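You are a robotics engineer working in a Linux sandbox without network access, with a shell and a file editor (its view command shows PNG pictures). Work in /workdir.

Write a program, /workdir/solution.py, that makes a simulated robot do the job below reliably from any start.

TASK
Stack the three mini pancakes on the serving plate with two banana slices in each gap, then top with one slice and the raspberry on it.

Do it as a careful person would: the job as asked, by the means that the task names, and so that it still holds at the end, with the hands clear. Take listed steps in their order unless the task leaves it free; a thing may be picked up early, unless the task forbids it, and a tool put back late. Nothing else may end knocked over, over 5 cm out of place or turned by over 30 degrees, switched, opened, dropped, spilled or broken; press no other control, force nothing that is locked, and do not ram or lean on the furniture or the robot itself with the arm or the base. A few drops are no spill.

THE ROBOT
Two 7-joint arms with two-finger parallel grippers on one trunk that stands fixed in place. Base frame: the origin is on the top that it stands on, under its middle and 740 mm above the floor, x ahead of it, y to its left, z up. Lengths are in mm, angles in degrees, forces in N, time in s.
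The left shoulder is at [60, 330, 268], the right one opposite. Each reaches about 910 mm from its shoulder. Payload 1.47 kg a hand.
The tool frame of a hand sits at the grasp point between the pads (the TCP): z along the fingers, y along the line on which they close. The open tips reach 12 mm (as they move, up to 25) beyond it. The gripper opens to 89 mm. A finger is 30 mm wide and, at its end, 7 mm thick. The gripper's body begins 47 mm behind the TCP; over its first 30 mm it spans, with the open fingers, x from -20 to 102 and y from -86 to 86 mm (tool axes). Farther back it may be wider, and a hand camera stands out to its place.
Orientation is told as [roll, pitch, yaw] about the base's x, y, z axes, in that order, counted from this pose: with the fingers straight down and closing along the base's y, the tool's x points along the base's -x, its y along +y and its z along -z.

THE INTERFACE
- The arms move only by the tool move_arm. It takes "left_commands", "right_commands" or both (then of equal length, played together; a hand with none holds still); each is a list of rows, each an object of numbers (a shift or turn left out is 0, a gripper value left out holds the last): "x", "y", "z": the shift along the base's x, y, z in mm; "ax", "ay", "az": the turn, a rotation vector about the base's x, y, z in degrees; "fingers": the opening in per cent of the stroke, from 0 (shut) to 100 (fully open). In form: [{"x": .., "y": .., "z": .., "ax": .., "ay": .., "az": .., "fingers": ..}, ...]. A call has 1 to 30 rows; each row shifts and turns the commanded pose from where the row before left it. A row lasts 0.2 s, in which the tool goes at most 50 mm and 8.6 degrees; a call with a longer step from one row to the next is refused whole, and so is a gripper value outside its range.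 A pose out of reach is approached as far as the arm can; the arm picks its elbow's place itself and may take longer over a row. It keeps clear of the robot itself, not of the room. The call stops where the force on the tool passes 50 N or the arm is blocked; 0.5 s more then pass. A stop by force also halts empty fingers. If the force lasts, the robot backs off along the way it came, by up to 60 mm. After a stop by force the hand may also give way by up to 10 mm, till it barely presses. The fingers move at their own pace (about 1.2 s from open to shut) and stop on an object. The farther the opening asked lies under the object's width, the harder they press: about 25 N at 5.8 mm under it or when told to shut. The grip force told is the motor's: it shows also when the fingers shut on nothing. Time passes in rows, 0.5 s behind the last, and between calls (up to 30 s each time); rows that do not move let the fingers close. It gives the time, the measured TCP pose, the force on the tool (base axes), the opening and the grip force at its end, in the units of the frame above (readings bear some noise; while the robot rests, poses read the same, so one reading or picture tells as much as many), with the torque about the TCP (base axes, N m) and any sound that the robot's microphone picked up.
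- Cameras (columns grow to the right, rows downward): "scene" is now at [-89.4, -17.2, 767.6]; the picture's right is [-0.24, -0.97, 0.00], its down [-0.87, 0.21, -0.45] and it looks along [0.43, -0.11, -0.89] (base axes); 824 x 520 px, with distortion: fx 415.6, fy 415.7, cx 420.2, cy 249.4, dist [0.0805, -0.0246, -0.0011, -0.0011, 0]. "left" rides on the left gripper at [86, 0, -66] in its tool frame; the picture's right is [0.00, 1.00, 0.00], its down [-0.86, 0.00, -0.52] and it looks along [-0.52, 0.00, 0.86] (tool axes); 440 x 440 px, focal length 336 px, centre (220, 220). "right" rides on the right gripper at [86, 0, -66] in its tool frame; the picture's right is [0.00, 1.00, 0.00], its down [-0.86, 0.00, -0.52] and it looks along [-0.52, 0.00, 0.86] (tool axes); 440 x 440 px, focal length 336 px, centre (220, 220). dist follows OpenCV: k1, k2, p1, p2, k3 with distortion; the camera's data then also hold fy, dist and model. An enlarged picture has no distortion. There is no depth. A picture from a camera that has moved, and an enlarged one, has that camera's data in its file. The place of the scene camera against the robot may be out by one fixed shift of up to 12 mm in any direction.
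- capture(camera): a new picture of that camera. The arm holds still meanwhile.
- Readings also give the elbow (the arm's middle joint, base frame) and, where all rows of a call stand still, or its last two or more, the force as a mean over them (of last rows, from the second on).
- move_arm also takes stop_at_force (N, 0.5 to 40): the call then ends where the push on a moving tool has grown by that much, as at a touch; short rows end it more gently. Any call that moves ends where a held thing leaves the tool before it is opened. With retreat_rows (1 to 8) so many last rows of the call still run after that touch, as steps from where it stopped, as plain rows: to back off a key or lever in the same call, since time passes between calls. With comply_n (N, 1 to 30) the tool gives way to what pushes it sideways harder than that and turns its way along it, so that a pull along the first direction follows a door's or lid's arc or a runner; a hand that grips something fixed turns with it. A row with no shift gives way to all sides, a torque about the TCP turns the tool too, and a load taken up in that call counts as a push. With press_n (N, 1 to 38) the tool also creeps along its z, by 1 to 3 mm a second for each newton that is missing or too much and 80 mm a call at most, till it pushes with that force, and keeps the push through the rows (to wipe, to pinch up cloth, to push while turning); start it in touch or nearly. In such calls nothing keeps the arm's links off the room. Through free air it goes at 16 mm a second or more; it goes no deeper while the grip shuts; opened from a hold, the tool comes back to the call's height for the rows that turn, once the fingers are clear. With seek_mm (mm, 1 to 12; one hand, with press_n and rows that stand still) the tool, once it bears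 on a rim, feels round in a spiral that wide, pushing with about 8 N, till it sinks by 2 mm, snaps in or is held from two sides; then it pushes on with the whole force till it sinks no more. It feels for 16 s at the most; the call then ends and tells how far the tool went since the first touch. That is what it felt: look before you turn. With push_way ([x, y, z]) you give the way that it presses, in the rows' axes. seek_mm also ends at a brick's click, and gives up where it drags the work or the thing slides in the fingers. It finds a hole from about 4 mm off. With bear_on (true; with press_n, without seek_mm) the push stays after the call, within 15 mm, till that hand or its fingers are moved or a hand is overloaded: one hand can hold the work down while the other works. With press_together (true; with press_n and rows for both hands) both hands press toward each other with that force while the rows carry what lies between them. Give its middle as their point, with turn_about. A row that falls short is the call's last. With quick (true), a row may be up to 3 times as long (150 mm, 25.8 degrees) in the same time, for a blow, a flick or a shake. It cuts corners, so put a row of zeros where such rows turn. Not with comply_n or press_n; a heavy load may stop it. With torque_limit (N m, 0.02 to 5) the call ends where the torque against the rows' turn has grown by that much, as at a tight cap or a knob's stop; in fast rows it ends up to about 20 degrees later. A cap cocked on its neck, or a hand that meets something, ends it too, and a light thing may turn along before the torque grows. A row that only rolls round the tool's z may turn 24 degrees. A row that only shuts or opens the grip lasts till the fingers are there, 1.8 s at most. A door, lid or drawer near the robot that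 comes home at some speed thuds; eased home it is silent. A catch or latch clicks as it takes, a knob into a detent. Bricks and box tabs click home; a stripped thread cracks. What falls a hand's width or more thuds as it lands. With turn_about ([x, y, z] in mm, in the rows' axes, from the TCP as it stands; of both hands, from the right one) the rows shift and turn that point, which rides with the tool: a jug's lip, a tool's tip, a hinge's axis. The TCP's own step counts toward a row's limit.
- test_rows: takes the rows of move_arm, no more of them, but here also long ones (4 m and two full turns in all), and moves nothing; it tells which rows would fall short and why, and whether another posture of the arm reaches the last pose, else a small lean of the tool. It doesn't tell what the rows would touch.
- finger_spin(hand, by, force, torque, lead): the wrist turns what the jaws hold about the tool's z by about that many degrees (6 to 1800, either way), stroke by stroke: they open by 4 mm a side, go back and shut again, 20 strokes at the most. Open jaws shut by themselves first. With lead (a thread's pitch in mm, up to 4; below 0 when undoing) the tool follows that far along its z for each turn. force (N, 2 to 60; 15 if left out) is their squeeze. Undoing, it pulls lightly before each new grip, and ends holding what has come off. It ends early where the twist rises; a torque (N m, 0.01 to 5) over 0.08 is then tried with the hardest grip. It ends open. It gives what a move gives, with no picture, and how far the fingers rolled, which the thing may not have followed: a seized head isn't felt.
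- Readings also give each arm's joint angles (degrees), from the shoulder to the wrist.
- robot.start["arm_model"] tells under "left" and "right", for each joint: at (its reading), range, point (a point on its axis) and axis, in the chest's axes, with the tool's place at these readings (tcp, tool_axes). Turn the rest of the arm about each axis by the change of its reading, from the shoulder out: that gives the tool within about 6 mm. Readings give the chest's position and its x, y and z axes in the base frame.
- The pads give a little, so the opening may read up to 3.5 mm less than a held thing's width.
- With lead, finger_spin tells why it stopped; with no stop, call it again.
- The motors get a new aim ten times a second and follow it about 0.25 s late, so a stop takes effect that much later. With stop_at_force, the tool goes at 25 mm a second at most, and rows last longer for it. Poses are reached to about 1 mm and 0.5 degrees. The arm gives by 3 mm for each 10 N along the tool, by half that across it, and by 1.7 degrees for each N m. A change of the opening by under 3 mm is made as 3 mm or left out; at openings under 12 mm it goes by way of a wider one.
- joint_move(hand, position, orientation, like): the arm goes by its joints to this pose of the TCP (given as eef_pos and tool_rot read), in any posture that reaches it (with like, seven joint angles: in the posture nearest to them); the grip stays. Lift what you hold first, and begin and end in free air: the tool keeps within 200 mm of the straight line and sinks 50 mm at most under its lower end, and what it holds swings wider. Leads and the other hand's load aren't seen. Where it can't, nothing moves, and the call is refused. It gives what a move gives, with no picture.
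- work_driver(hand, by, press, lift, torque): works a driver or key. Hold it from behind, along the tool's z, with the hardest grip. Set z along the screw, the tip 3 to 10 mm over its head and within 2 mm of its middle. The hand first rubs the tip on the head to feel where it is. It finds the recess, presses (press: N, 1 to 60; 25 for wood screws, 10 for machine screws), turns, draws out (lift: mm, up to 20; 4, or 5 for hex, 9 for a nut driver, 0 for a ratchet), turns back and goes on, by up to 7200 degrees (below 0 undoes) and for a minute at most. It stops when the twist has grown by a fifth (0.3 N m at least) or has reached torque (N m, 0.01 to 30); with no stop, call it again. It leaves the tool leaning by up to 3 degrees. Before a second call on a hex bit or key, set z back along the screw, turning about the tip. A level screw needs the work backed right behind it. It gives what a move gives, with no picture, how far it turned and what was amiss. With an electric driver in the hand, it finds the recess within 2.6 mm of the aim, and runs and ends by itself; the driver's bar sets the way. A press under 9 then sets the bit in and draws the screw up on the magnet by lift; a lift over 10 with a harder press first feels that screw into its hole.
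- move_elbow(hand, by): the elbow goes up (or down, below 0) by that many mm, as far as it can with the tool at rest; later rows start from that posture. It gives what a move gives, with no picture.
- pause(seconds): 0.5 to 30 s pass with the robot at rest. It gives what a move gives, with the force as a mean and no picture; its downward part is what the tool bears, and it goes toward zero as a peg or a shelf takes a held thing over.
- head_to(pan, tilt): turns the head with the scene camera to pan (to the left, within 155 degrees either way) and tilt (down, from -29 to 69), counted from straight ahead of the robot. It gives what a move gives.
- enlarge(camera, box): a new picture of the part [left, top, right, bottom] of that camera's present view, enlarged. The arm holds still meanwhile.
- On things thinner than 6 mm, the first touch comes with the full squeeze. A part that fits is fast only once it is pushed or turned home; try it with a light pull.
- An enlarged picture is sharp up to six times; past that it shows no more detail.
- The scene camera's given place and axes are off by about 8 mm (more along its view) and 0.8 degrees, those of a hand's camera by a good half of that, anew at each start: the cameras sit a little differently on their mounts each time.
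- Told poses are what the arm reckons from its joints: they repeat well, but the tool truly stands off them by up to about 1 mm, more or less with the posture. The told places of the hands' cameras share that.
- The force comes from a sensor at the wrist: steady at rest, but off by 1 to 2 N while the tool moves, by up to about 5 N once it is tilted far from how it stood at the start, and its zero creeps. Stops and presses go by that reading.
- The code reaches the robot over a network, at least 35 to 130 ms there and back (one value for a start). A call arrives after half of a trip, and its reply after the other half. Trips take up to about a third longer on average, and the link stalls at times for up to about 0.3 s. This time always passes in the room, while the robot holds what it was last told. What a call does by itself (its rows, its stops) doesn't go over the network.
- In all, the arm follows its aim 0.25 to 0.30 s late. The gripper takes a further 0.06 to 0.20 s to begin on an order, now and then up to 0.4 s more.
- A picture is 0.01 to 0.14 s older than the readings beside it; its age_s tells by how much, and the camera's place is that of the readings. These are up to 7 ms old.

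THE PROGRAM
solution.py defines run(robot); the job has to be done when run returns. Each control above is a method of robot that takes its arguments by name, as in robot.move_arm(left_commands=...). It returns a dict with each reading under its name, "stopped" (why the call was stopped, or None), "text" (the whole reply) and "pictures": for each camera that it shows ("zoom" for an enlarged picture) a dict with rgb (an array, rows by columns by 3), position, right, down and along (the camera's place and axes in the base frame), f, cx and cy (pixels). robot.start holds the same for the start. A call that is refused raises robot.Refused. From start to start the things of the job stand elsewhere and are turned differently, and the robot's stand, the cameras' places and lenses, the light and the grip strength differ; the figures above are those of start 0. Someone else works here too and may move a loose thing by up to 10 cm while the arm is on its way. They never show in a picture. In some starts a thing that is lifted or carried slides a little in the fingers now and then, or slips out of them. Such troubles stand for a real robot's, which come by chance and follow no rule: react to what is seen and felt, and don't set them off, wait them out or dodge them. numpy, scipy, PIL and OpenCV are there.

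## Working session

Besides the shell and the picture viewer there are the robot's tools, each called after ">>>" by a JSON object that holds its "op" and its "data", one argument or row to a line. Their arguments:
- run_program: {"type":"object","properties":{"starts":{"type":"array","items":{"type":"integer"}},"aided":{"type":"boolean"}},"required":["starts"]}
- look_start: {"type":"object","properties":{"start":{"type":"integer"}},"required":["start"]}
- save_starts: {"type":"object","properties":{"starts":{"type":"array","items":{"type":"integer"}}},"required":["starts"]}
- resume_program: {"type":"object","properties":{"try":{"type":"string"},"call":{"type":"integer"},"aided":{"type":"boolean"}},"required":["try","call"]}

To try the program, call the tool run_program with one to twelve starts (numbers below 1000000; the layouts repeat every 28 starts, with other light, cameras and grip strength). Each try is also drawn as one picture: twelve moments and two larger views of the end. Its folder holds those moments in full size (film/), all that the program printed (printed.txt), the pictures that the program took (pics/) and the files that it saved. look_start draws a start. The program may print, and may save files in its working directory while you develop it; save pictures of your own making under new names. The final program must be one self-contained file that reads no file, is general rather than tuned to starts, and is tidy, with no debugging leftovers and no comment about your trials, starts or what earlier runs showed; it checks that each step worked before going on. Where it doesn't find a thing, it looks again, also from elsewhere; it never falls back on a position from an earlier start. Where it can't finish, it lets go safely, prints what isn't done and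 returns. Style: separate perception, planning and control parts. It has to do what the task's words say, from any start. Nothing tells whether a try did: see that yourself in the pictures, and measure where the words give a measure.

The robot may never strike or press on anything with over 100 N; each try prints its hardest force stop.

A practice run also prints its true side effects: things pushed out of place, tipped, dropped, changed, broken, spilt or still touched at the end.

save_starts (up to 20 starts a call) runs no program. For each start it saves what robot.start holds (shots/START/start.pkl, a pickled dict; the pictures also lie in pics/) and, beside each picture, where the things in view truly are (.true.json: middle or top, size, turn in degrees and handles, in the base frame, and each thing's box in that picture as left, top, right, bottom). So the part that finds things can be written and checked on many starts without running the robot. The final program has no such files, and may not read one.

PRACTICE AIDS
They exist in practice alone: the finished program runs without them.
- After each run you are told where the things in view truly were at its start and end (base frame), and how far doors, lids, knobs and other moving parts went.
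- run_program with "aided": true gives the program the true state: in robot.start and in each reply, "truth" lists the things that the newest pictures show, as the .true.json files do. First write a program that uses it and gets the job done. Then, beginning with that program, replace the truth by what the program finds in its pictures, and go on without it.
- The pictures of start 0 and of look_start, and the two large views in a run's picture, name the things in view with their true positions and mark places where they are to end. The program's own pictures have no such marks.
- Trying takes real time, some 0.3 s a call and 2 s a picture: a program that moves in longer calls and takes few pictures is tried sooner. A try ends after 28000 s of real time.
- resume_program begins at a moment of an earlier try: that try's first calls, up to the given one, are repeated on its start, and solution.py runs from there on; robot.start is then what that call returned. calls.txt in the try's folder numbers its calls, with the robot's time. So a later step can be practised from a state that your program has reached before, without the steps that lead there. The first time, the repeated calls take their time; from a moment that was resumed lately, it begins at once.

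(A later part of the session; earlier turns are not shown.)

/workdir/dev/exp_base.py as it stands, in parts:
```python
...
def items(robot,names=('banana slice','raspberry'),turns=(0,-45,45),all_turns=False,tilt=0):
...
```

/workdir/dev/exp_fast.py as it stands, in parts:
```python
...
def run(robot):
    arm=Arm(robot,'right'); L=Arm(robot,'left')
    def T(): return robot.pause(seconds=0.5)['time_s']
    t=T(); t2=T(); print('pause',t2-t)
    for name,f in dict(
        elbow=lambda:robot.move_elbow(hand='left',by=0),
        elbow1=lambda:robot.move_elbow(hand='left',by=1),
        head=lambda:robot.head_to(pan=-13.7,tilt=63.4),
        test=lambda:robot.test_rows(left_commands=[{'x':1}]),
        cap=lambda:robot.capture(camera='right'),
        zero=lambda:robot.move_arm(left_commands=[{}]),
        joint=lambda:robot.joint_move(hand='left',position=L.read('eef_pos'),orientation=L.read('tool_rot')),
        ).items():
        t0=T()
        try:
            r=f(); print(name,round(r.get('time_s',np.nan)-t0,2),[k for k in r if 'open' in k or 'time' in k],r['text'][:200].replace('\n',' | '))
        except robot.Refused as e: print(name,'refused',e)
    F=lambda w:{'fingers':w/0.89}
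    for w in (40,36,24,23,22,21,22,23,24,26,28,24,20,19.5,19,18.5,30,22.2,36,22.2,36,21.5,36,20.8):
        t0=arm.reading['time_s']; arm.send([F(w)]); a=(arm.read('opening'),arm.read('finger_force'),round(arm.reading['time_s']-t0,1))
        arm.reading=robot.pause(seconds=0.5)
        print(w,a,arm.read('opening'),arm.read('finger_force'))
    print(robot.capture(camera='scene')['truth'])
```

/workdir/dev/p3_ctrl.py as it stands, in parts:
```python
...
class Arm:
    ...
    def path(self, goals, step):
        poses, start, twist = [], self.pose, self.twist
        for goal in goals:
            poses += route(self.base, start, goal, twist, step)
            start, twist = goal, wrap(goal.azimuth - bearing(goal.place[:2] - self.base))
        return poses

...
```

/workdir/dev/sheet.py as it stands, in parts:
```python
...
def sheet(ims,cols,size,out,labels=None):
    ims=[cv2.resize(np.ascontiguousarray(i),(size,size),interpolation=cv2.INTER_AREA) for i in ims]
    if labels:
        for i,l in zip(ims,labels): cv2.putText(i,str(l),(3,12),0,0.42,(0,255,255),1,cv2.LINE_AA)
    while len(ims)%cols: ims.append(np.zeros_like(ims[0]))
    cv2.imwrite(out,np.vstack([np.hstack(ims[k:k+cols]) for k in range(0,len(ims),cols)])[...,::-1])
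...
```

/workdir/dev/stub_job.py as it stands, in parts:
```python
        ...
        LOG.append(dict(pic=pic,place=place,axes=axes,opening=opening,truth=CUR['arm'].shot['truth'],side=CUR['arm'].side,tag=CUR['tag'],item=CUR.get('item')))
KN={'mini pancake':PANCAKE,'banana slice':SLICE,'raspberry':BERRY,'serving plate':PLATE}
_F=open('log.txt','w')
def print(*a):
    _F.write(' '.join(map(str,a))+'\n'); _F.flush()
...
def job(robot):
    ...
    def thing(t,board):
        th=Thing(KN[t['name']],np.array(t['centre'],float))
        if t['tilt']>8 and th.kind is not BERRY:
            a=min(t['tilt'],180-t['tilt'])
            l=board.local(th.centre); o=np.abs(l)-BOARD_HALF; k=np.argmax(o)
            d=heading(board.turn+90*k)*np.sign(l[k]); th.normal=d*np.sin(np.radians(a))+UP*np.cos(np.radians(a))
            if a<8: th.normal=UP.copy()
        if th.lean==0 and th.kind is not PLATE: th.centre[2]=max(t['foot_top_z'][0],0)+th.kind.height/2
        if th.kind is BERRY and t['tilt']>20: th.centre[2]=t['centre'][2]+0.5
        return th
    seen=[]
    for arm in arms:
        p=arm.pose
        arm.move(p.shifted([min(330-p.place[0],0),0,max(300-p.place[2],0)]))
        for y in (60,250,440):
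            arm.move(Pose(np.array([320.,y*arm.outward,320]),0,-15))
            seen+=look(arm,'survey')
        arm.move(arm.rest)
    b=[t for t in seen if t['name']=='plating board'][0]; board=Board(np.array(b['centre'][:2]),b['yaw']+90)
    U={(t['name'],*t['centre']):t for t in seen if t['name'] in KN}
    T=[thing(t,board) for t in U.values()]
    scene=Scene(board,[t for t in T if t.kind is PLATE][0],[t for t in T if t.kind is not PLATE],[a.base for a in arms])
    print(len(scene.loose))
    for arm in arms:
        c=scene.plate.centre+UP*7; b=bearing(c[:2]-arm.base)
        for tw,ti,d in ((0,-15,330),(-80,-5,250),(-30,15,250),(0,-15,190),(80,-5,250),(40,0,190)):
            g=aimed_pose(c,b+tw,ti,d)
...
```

```bash
cd /workdir; for s in 18 3 7 12 15 25; do echo == $s; grep -n "SETBACK\|MOVED\|False\|EV\|NO PLAN\|unreach" runs/020_start$s/log.txt | cut -c1-200 | head -12; grep "err" runs/020_start$s/log.txt | tr -s ' ' | tr '\n' ';'; echo; done; tail -32 runs/020_start3/log.txt | cut -c1-170; grep -A9 " 90 ->" runs/020_start18/log.txt | cut -c1-170
```

```text
== 18
12:  MOVED low banana slice [ 255. -325.   19.] [ 196. -325.   19.] 0.0
15:  MOVED high banana slice [ 196. -325.   19.] [ 176. -325.   19.] 0.0
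31:  MOVED after banana slice [ 233. -168.   35.] [ 318. -355.   19.] 0.0
40:  MOVED after banana slice [ 233. -168.   35.] [ 234. -170.   35.] 0.0
81:  MOVED after banana slice [ 270. -475.   19.] [ 261. -479.   19.] 0.0
 err [0. 1. 0.] 0.0; err [ 1. -1.1 0. ] 0.0; err [ 85. -187. -16.] 0.0; err [ 1. -2. 0.] 0.0; err [-0.2 -0.5 0. ] 0.0; err [ 2. -0.1 0. ] 0.0; err [ 0.8 -1.7 0. ] 0.0; err [0.2 0. 0. ] 0.0; err [-9. -4. 0.] 0.0; err [0. 0. 0.] 0.0;12 raspberry [ 318. -430. 23.] 0 -> [ 246. -160. 91.] 24 0.1; err [ 0. -1. 0.] 0.0;
== 3
 err [-1. 0. 0.] 0.0; err [0.7 0.1 0. ] 0.0; err [ 1.2 -0.8 0. ] 0.0; err [-0.5 0. 0. ] 0.0; err [0.7 0.1 0. ] 0.0; err [-0.8 0.2 0. ] 0.0; err [-1. -0.2 0. ] 0.0; err [-0.8 0. 0. ] 0.0; err [0. 0. 0.] 0.0;9 raspberry [ 266. -438. 23.] 0 -> [ 238. -140. 91.] 24 0.09; err [ 0. -1. 0.] 0.0;
== 7
21:   grip True [0.07, 0.1, 0.07, 0.23, ('EV', [14.2], 22.7, None), 0.37] 25.6 0.0 [-0.6, 0.5, 0.6]
52:   view unreachable side left 0 -15 220 161
58:  MOVED after pancake [318.75 275.    19.5 ] [323.  274.   19.5] 0.0
 err [0. 1. 0.] 0.0; err [ 1.1 -0.7 0. ] 0.0; err [-0.2 -0.6 0. ] 0.0; err [-0.2 1. 0. ] 0.0; err [1.1 0.3 0. ] 0.0; err [ 0. -0.1 0. ] 0.0; err [ 4.2 -1. 0. ] 0.0; err [ 0.5 -0.2 0. ] 0.0; err [-0.2 -1. 0. ] 0.0; err [1. 0. 0.] 0.0;10 raspberry [ 374. -439. 23.] 0 -> [ 312. -179. 91.] 24 0.09; err [0. 0. 0.] 0.0;
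== 12
2:calib unreachable right -30 15 250
54:   grip True [0.07, 0.03, 0.07, ('EV', [0.1], 56.4, 'stopped in row 1 (left hand): the held thing left the tool; the commanded pose is now the measured one'), ('EV', [5.8], 55.2, None), 2.37] 53.9 
 err [0. 0. 0.] 0.0; err [ 0.1 -0.8 0. ] 0.0; err [-1.4 0.2 0. ] 0.0; err [0.5 0.2 0. ] 0.0; err [0.1 1.2 0. ] 0.0; err [0.1 0.9 0. ] 0.0; err [ 0.8 -0.8 0. ] 0.0; err [-1.2 0. 0. ] 0.0; err [ 0. -1. 0.] 0.0;9 raspberry [ 403. -262. 23.] 0 -> [302. 237. 91.] 48 0.19; err [-1. 0. 0.] 0.0;
== 15
 err [0. 0. 0.] 0.0; err [-0.7 0. 0. ] 0.0; err [-0. -0.4 0. ] 0.0; err [0.2 0.2 0. ] 0.0; err [-0.7 0. 0. ] 0.0; err [-0. 0.6 0. ] 0.0; err [1.2 0. 0. ] 0.0; err [0. 1. 0.] 0.0;8 raspberry [ 292. -508. 8.5] 0 -> [ 375. -132. 91.] 20 0.14; err [-1. 0. -0.5] 0.0;
== 25
4:  MOVED low pancake [186.  -15.   19.5] [255.  -12.   19.5] 0.0
7:  MOVED high pancake [255.  -12.   19.5] [284.  -11.   19.5] 0.0
51:   grip True [0.1, 0.07, 0.03, 0.27, ('EV', [13.2], 23.1, None), 0.1, 0.03, 0.27, 1.1] 24.0 1.5 [0.1, 0.0, 0.3]
 err [0. 0. 0.] 0.0; err [0.1 0.8 0. ] 0.0; err [ 0. -0.8 0. ] 0.0; err [-0.2 0. 0. ] 0.0; err [ 0.1 -0.2 0. ] 0.0; err [0. 0. 0.] 0.0; err [-1. 0. 0.] 0.0; err [-1. 0. 0.] 0.0;10 raspberry [ 201. -528. 23.] 0 -> [ 276. -161. 91.] 24 0.09; err [0. 0. 0.] 0.0;
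6 pancake [337.  249.   19.5] 0 -> [ 239.  -139.8   66.5] 48 0.18
   left 0.0 pick -16 0 place -69 0
   lowered 1.1 [ 0.7 -0.5  0.7] [0.3, -0.4, 0.3] None [25.2, -9.6, -10.0, 165.3, -3.4, 24.4, 2.2]
   grip True [0.07, 0.03, 0.27, 0.67] 56.4 0.7 [0.3, -0.4, 0.6]
    lift [0.7 0.7 0.2] tilt 0 exp 0 ff 0.8 56.4
    over [0.7 0.8 0.6] tilt 0 exp 0 ff 0.7 56.4
   set 0.6 [ 0.1  0.4 -0.4] [0.3, -0.2, 0.0] None [56.0, 18.1, 13.7, 119.8, -6.3, 42.7, 4.5]
   err [-1.  -0.2  0. ] 0.0
7 banana slice [ 248. -540.   13.] 53 -> [ 330.8 -477.    19. ] 16 0.19
   right 4.3 pick -90 20 place -73 -33
   lowered 0.8 [-0.2 -0.1 -0.7] [-0.1, -0.9, -0.5] None [33.8, -51.3, -96.8, 146.5, -48.4, 60.3, 69.6]
   grip True [0.03, 0.5] 26.8 0.5 [0.0, -0.9, -0.4]
    lift [-0.2  0.6  0.6] tilt 48 exp 50 ff 0.8 26.8
    over [0.2 0.6 0.1] tilt 5 exp 3 ff 0.5 26.8
   set 0.4 [-0.3 -0.2  0.3] [1.3, -0.2, -0.2] None [28.9, -15.8, -50.4, 167.0, -91.4, 37.1, 134.3]
   err [-0.8  0.   0. ] 0.0
8 banana slice [ 330. -477.   19.] 0 -> [ 238. -140.   77.] 24 0.1
   right 0.0 pick -29 0 place 47 0
   lowered 0.5 [-0.3 -0.1  0.4] [0.7, -0.4, -0.3] None [48.9, -52.4, -86.6, 155.9, -70.0, 57.4, 48.7]
   grip True [0.03, 0.07, 0.5] 26.4 0.6 [0.7, -0.5, -0.3]
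    lift [0.6 0.5 0.1] tilt 0 exp 0 ff 0.1 26.4
    over [0.5 0.8 0. ] tilt 0 exp 0 ff 0.7 26.4
   set 0.2 [ 0.2 -0.   0.1] [0.7, -0.3, -0.6] None [92.0, -43.8, -51.6, 165.5, -42.0, 53.6, 30.9]
   err [0. 0. 0.] 0.0
9 raspberry [ 266. -438.   23.] 0 -> [ 238. -140.   91.] 24 0.09
   right 0.0 pick -28 0 place 47 0
   lowered 0.8 [-0.2 -0.4  0.7] [0.8, -0.4, -0.2] None [31.7, -63.6, -78.5, 169.7, -73.8, 66.2, 48.0]
   grip True [0.07, 0.03, 0.47] 20.4 0.4 [0.8, -0.6, 0.1]
    lift [-0.9  1.1  0.1] tilt 1 exp 0 ff 0.7 20.4
    over [-0.7  0.4  0.3] tilt 0 exp 0 ff 0.6 20.4
   set 0.5 [-0.4 -0.1 -0.2] [0.5, -0.5, -0.1] None [93.8, -47.2, -51.6, 164.5, -42.7, 57.9, 32.6]
   err [ 0. -1.  0.] 0.0
10 banana slice [ 328. -543.   13.] 90 -> [ 270. -475.   19.] 2 0.04
   right 15.3 pick -90 0 place 25 -45
   lowered 0.5 [-0.1 -0.3  0.4] [0.4, 0.1, 0.1] None [48.0, -85.6, -88.8, 146.4, -86.7, 87.0, 104.3]
   grip True [0.03, 0.27, 0.17, 0.6] 26.1 0.5 [0.3, 0.0, -0.1]
    lift [ 0.1  1.  -0.3] tilt 90 exp 90 ff 0.2 26.1
    over [-3.9 -0.1 -1. ] tilt 45 exp 45 ff 0.7 26.1
   set 0.9 [-0.4 -0.1  0.8] [0.0, 0.1, 0.9] None [-13.7, -95.3, -113.4, 169.9, -77.7, 63.3, -57.1]
  MOVED after banana slice [ 270. -475.   19.] [ 261. -479.   19.] 0.0
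   err [-9. -4.  0.] 0.0
11 banana slice [ 261. -479.   19.] 0 -> [ 246. -160.   77.] 24 0.12
```

View /workdir/runs/020_start3/film.png

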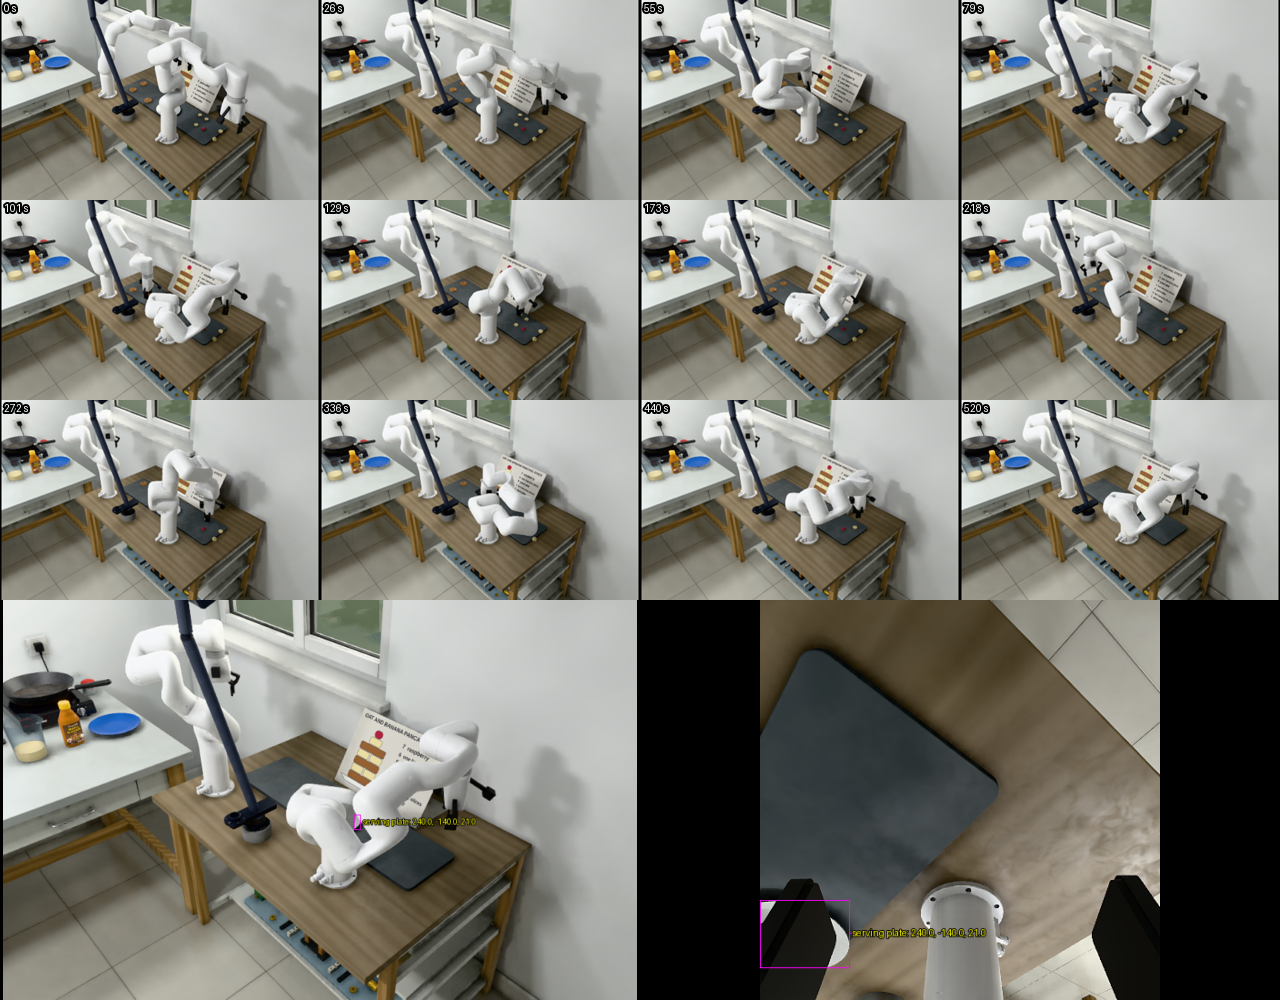

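```bash
cd /workdir; sed -n 24,40p runs/020_start18/log.txt | cut -c1-200; cat > dev/data.py <<'E'
import pickle,glob,numpy as np
RUNS=sorted(glob.glob('/workdir/runs/019_start*')+glob.glob('/workdir/runs/020_start*'))
def load(r): return pickle.load(open(r+'/log.pkl','rb'))
E
python3 - <<'E'
import sys; sys.path.insert(0,'dev')
from data import *; from sheet import sheet
ims=[];lab=[]
for r in RUNS:
    L=load(r)
    pick=[i for i,l in enumerate(L) if l['tag']=='survey']
    lift=[i for i,l in enumerate(L) if l['tag']=='over']
    side=[i for i,l in enumerate(L) if l['tag']=='side'] or [i for i,l in enumerate(L) if l['tag']=='high'][-1:]
    ins=[i for i,l in enumerate(L) if l['tag']=='inspect']
    for i in (pick[1],pick[5],side[-1],lift[-1],lift[-2],lift[3],ins[-3]):
        ims.append(L[i]['pic']['rgb']); lab.append(f"{r[-7:]} {i} {L[i]['tag']}")
sheet(ims[:35],7,260,'view/a.png',lab[:35]); sheet(ims[35:],7,260,'view/b.png',lab[35:])
E
```

```text
4 banana slice [ 318. -354.   19.] 0 -> [ 233. -168.   35.] 44 0.14
   right 2.5 pick -5 0 place 43 0
   lowered 0.6 [ 0.3  0.1 -0.5] [0.2, 0.1, 0.3] None [65.5, -95.5, -85.6, 163.6, -87.4, 96.4, 54.3]
   grip True [0.33] 27.7 0.3 [0.3, 0.3, 1.2]
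    lift [ 0.3  0.6 40.5] tilt 0 exp 0 ff 0.0 27.1
    over [66.1  3.3 41.5] tilt 0 exp 0 ff 0.1 27.1
   set 0.2 [ 0.2 -0.1  0.1] [0.2, 0.0, 0.3] None [108.1, -86.9, -79.4, 167.4, -78.9, 89.3, 52.9]
  MOVED after banana slice [ 233. -168.   35.] [ 318. -355.   19.] 0.0
   err [  85. -187.  -16.] 0.0
5 banana slice [ 318. -355.   19.] 0 -> [ 233. -168.   35.] 44 0.16
   right 2.5 pick -6 0 place 43 0
   lowered 0.6 [ 0.2 -0.5  0.3] [0.3, -0.1, -0.1] None [65.3, -94.7, -85.3, 163.5, -86.8, 95.9, 54.2]
   grip True [0.07, 0.6] 26.7 1.3 [0.3, -0.1, -0.1]
    lift [-0.3  2.1 -0.7] tilt 0 exp 0 ff 0.3 26.7
    over [-0.1  2.3 -0.5] tilt 0 exp 0 ff 0.0 26.7
   set 0.2 [ 0.1 -0.1  0.1] [0.2, -0.2, 0.2] None [107.6, -86.2, -79.2, 167.5, -78.5, 88.6, 52.3]
  MOVED after banana slice [ 233. -168.   35.] [ 234. -170.   35.] 0.0
```

View /workdir/view/a.png

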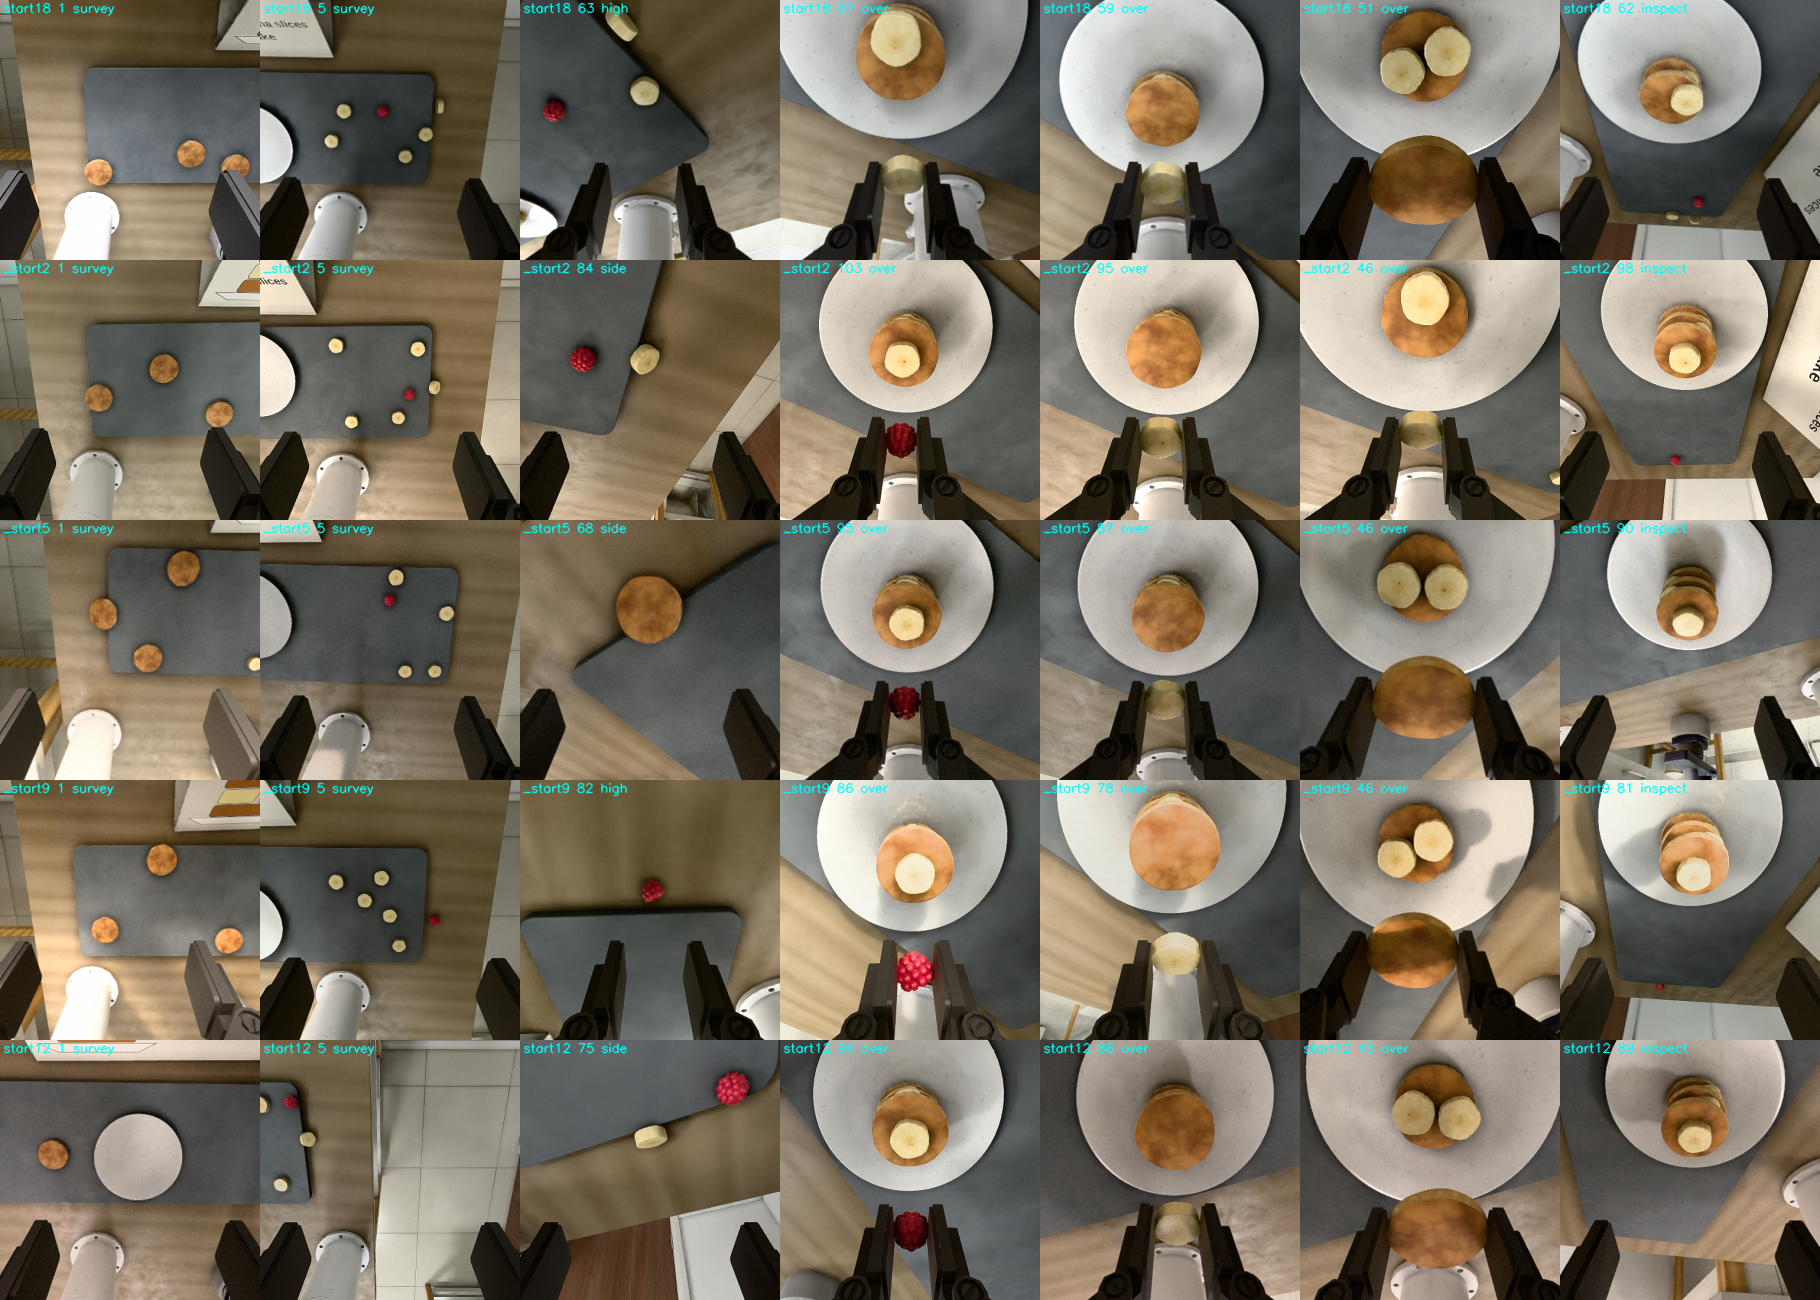

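View /workdir/view/b.png

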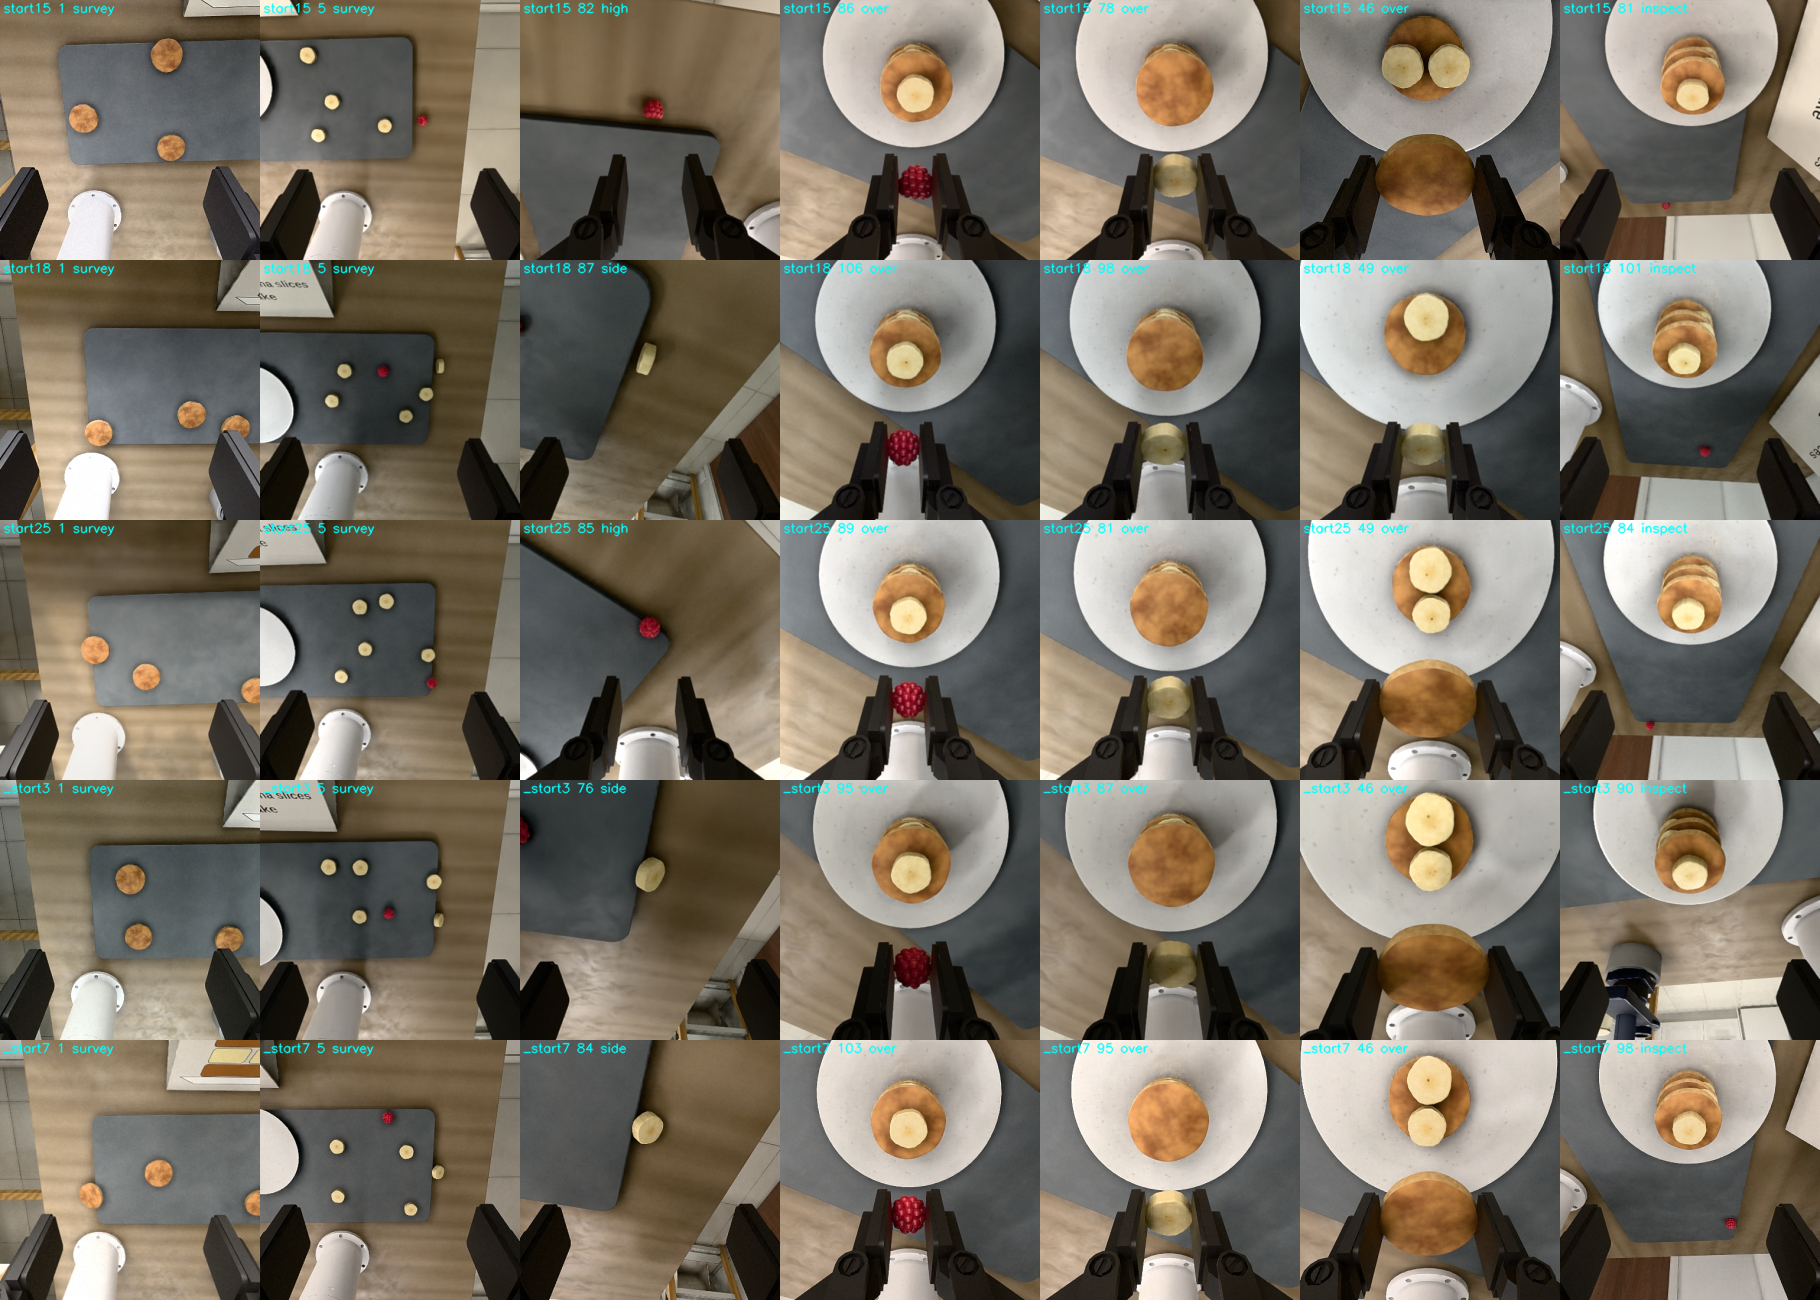

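```bash
cd /workdir; cat > dev/stats.py <<'E'
import sys; sys.path.insert(0,'dev')
from data import *; import cv2
out={}
def proj(pic,P):
    d=np.asarray(P)-pic['position']; z=d@np.array(pic['along'])
    return np.stack([pic['cx']+pic['f']*(d@np.array(pic['right']))/z,pic['cy']+pic['f']*(d@np.array(pic['down']))/z],-1)
def samp(pic,P):
    uv=proj(pic,P); ok=(uv>3).all(1)&(uv[:,0]<436)&(uv[:,1]<245)
    im=cv2.GaussianBlur(pic['rgb'].astype(np.float32),(0,0),1)
    return im[uv[ok,1].astype(int),uv[ok,0].astype(int)]
rng=np.random.default_rng(0)
def disc(c,r0,r1,z,n=60):
    a=rng.uniform(0,6.283,n); r=np.sqrt(rng.uniform(r0**2,r1**2,n)); return np.c_[c[0]+r*np.cos(a),c[1]+r*np.sin(a),np.full(n,z)]
for r in RUNS:
    L=load(r)
    for l in L:
        T=l['truth']; pic=l['pic']; add=lambda k,v:out.setdefault((r[-11:],l['side'],k),[]).append(v)
        for t in T:
            c=t['centre']; top=t['foot_top_z'][1]
            if t['name']=='serving plate' and l['tag']=='calib': add('plate',samp(pic,disc(c,0,70,21)))
            cover=any(u is not t and u['name'] in('mini pancake','banana slice','raspberry') and np.hypot(u['centre'][0]-c[0],u['centre'][1]-c[1])<45 and u['centre'][2]>c[2] for u in T)
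            if cover or t['tilt']>8: continue
            if t['name']=='mini pancake': add('pancake',samp(pic,disc(c,0,20,top)))
            if t['name']=='banana slice': add('slice',samp(pic,disc(c,0,5,top-2,30)))
            if t['name']=='raspberry': add('berry',samp(pic,disc(c,0,3,c[2],30)))
            if t['name']=='plating board':
                P=np.c_[c[0]+rng.uniform(-100,100,200),c[1]+rng.uniform(-410,410,200),np.full(200,14)]
                for u in T:
                    if u['name'] in('mini pancake','banana slice','raspberry','serving plate'): P=P[np.hypot(*(P[:,:2]-u['centre'][:2]).T)>u['size'][0]/2+35]
                if l['tag'] in('survey','high','calib'):
                    add('board',samp(pic,P))
                    P=np.c_[c[0]+rng.uniform(-170,140,200),c[1]+rng.choice([-1,1],200)*rng.uniform(470,490,200),np.zeros(200)]
                    P=np.r_[P,np.c_[c[0]-rng.uniform(145,170,100),c[1]+rng.uniform(-130,130,100),np.zeros(100)]]
                    add('wood',samp(pic,P))
out={k:np.concatenate(v) for k,v in out.items()}
pickle.dump(out,open('view/stats.pkl','wb'))
W=900; im=np.full((W,2*W,3),255,np.uint8)
col=dict(plate=(200,200,200),board=(60,60,60),wood=(0,160,0),pancake=(255,120,0),slice=(220,220,0),berry=(255,0,0))
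pts=[]
for (r,s,k),v in out.items():
    w=np.median(np.log(out[r,s,'plate']+8),0); lv=np.log(v+8)-(w-w.mean())
    a=lv[:,0]-lv[:,1]; b=lv[:,1]-lv[:,2]; lum=lv.mean(1)
    if k in('plate','board'): print(r,s,k,np.percentile(np.log(v[:,0]+8)-np.log(v[:,2]+8),[5,50,95]).round(2),np.percentile(v.mean(1),[5,50,95]).round())
    for i in rng.choice(len(v),min(300,len(v))) if len(v) else []: pts.append((a[i],b[i],lum[i],k))
for i in rng.permutation(len(pts)):
    a,b,lum,k=pts[i]
    cv2.circle(im,(int(150+a*700),int(W-200-b*700)),1,col[k],-1); cv2.circle(im,(int(W+200+(a+b)*400),int(W-(lum-3.4)*400)),1,col[k],-1)
for g in np.arange(-.2,1.01,.2):
    cv2.putText(im,f'{g:.1f}',(int(150+g*700),W-10),0,.5,(0,0,255)); cv2.putText(im,f'{g:.1f}',(5,int(W-200-g*700)),0,.5,(0,0,255)); cv2.putText(im,f'{g*1.5:.1f}',(int(W+200+g*1.5*400),W-10),0,.5,(0,0,255))
cv2.imwrite('view/a.png',im[...,::-1])
E
python3 dev/stats.py
```

```text
019_start18 left board [-0.1  -0.08 -0.06] [ 51.  95. 113.]
019_start18 right board [-0.11 -0.09 -0.06] [ 44.  83. 120.]
019_start18 left plate [0.01 0.02 0.03] [166. 182. 195.]
019_start18 right plate [-0.02 -0.01  0.  ] [174. 203. 231.]
/019_start2 left board [-0.05 -0.03 -0.01] [ 72.  89. 121.]
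/019_start2 right board [0.02 0.04 0.07] [ 79. 101. 130.]
/019_start2 left plate [0.04 0.04 0.05] [185. 199. 219.]
/019_start2 right plate [0.05 0.11 0.12] [213. 228. 250.]
/019_start5 left board [-0.03 -0.    0.02] [ 65.  79. 105.]
/019_start5 right board [-0.06 -0.03  0.  ] [ 69.  81. 107.]
/019_start5 left plate [0.05 0.06 0.08] [165. 179. 189.]
/019_start5 right plate [0.02 0.04 0.06] [185. 202. 218.]
/019_start9 left board [0.04 0.07 0.1 ] [ 49.  76. 111.]
/019_start9 right board [-0.05 -0.02  0.  ] [ 52.  76. 106.]
/019_start9 left plate [0.06 0.11 0.13] [171. 204. 249.]
/019_start9 right plate [0.02 0.03 0.05] [185. 214. 250.]
020_start12 left board [0.01 0.04 0.07] [63. 75. 93.]
020_start12 right board [-0.07 -0.05 -0.02] [ 86.  95. 116.]
020_start12 left plate [0.09 0.11 0.13] [142. 170. 226.]
020_start12 right plate [0.02 0.03 0.04] [191. 216. 239.]
020_start15 left board [-0.09 -0.06 -0.03] [ 79.  94. 113.]
020_start15 right board [-0.02 -0.    0.02] [ 78. 105. 131.]
020_start15 left plate [0.04 0.05 0.07] [157. 175. 191.]
020_start15 right plate [0.07 0.08 0.09] [201. 220. 229.]
020_start18 left board [-0.1  -0.08 -0.06] [ 52.  91. 116.]
020_start18 right board [-0.11 -0.09 -0.05] [ 41.  76. 119.]
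020_start18 left plate [0.01 0.02 0.03] [172. 185. 198.]
020_start18 right plate [-0.02 -0.01  0.  ] [179. 204. 230.]
020_start25 left board [-0.1  -0.03 -0.01] [ 52. 119. 137.]
020_start25 right board [-0.1  -0.07 -0.03] [ 63.  93. 168.]
020_start25 left plate [0.02 0.03 0.03] [167. 186. 206.]
020_start25 right plate [0.01 0.01 0.02] [208. 221. 239.]
/020_start3 left board [-0.15 -0.12 -0.09] [ 71.  83. 100.]
/020_start3 right board [-0.1  -0.05 -0.03] [54. 79. 97.]
/020_start3 left plate [-0.03 -0.03 -0.02] [204. 215. 223.]
/020_start3 right plate [0.03 0.04 0.05] [188. 198. 207.]
/020_start7 left board [-0.05 -0.02 -0.  ] [ 80. 108. 136.]
/020_start7 right board [-0.02  0.    0.02] [ 78. 106. 130.]
/020_start7 left plate [0.03 0.04 0.05] [186. 205. 232.]
/020_start7 right plate [0.06 0.07 0.08] [209. 220. 239.]
```

View /workdir/view/a.png

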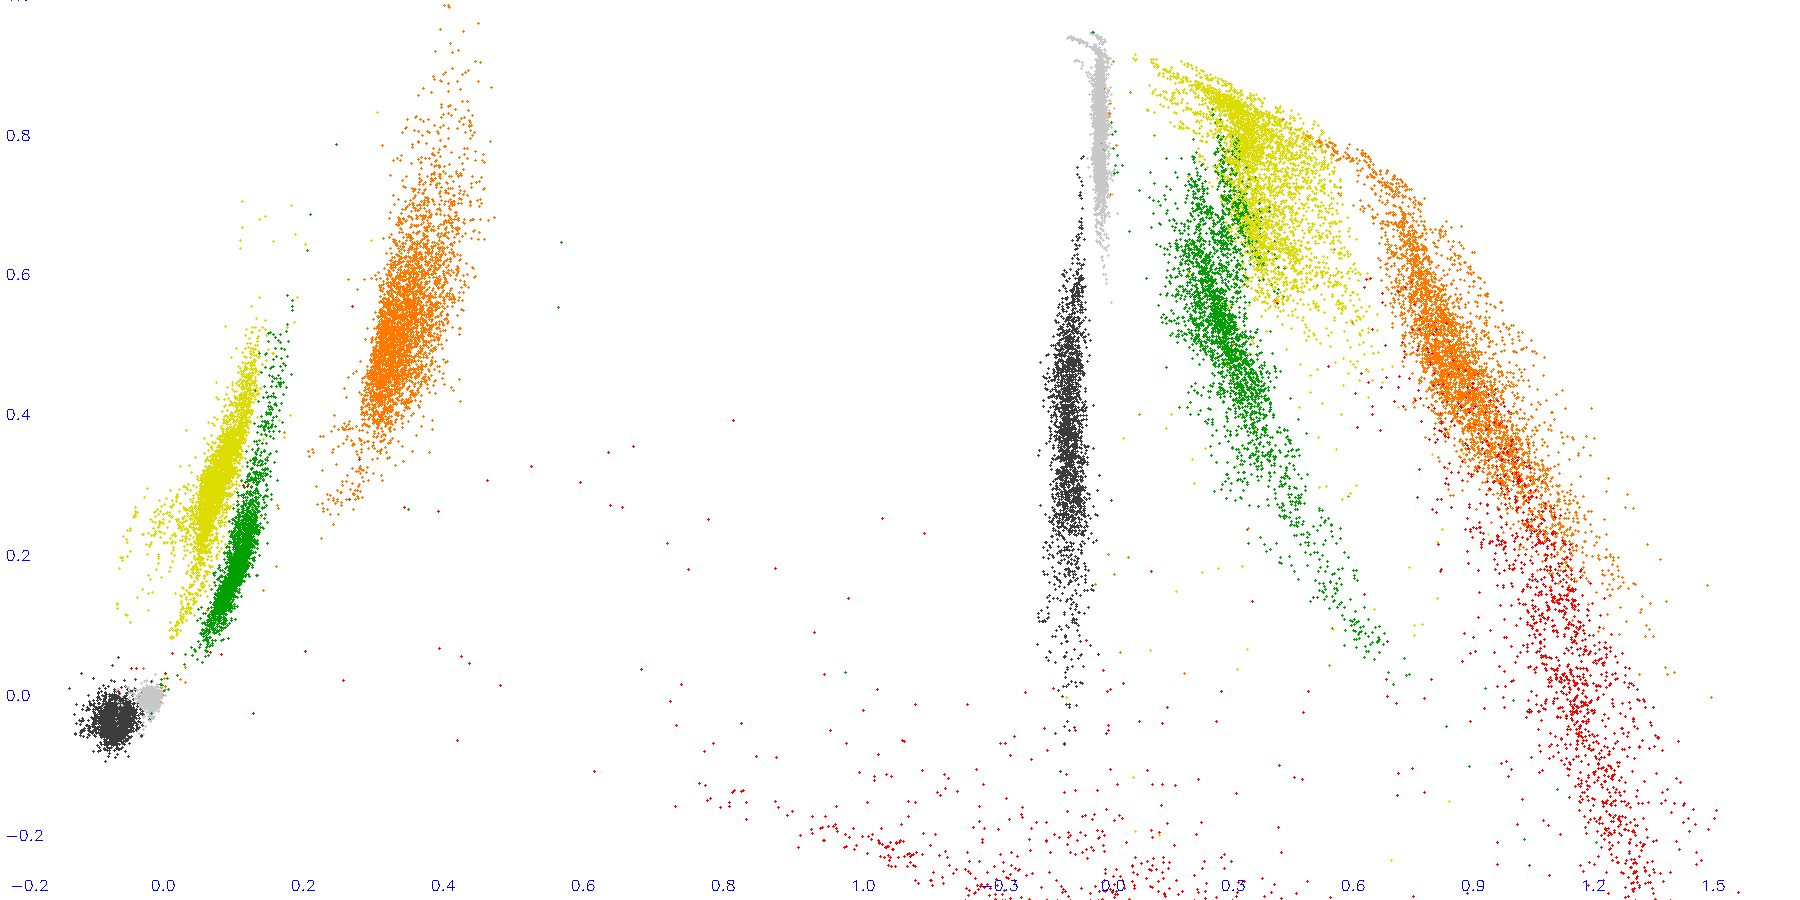

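```bash
cd /workdir; cat > dev/tint.py <<'E'
import sys; sys.path.insert(0,'dev')
from data import *; import cv2; from sheet import sheet
S=pickle.load(open('view/stats.pkl','rb'))
ims=[];lab=[]
def add(r,idx):
    L=load('/workdir/runs/'+r)
    for i in idx:
        l=L[i]; w=np.median(np.log(S[('/workdir/runs/'+r)[-11:],l['side'],'plate']+8),0); w-=w.mean()
        lv=np.log(cv2.GaussianBlur(l['pic']['rgb'].astype(np.float32),(0,0),0.9)+8)-w
        a=lv[...,0]-lv[...,1]; b=lv[...,1]-lv[...,2]; t=a-.23*b
        o=np.zeros(a.shape+(3,),np.uint8)+40
        y=b>0.11
        o[y&(t<0.045)]=(255,255,0); o[y&(t>=0.045)&(t<0.06)]=(160,200,0); o[y&(t>=.06)&(t<.075)]=(0,150,0); o[y&(t>=.075)&(t<.11)]=(0,90,60); o[y&(t>=.11)&(t<.15)]=(120,60,160); o[y&(t>=.15)]=(255,130,0); o[(a-b>.3)]=(255,0,0)
        ims.extend([l['pic']['rgb'],o]); lab.extend([f'{r} {i}',''])
add('019_start9',[78,86,81,5]); add('019_start2',[84,95,49,46]); add('020_start12',[75,86,46]); add('020_start3',[76,87,5]); add('019_start5',[68,87]); add('020_start18',[87,49]); add('020_start25',[49,81])
sheet(ims,8,235,'view/a.png',lab)
for r in RUNS[:4]:
    L=load(r)
    for s in('left','right'):
        P=np.array([l['axes'].T@(l['pic']['position']-l['place']) for l in L if l['side']==s]); A=np.array([l['axes'].T@l['pic']['along'] for l in L if l['side']==s])
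        print(r[-8:],s,P.mean(0).round(2),P.std(0).round(2),np.abs(P-P.mean(0)).max().round(2),A.mean(0).round(4),A.std(0).round(4),{(l['pic']['f'],l['pic']['cx'],l['pic']['cy']) for l in L if l['side']==s})
E
python3 dev/tint.py
```

```text
_start18 left [ 85.54  -0.25 -65.87] [0.41 0.54 0.3 ] 1.44 [-0.5168 -0.0013  0.8561] [0.0006 0.0006 0.0003] {(335.6, 220.0, 220.0)}
_start18 right [ 86.28   0.65 -67.3 ] [0.44 0.26 0.23] 1.07 [-5.165e-01 -8.000e-04  8.563e-01] [0.0009 0.0008 0.0006] {(335.6, 220.0, 220.0)}
9_start2 left [ 87.03   0.3  -65.9 ] [0.31 0.6  0.32] 1.67 [-5.17e-01  7.00e-04  8.56e-01] [0.0008 0.0009 0.0005] {(335.6, 220.0, 220.0)}
9_start2 right [ 86.34  -0.47 -67.16] [0.53 0.28 0.25] 1.1 [-5.171e-01  5.000e-04  8.559e-01] [0.0007 0.0008 0.0004] {(335.6, 220.0, 220.0)}
9_start5 left [ 86.41  -0.62 -65.94] [0.49 0.27 0.19] 1.35 [-5.173e-01  1.000e-04  8.558e-01] [0.0007 0.0007 0.0004] {(335.6, 220.0, 220.0)}
9_start5 right [ 83.48   0.12 -62.91] [0.25 0.44 0.27] 1.0 [-5.175e-01 -5.000e-04  8.557e-01] [0.0008 0.0009 0.0005] {(335.6, 220.0, 220.0)}
9_start9 left [ 86.     0.4  -66.05] [0.39 0.43 0.29] 1.0 [-0.5163 -0.0009  0.8564] [0.0007 0.0009 0.0004] {(335.6, 220.0, 220.0)}
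9_start9 right [ 86.69   0.34 -67.04] [0.36 0.35 0.23] 1.21 [-0.5167  0.      0.8562] [0.0009 0.0012 0.0006] {(335.6, 220.0, 220.0)}
```

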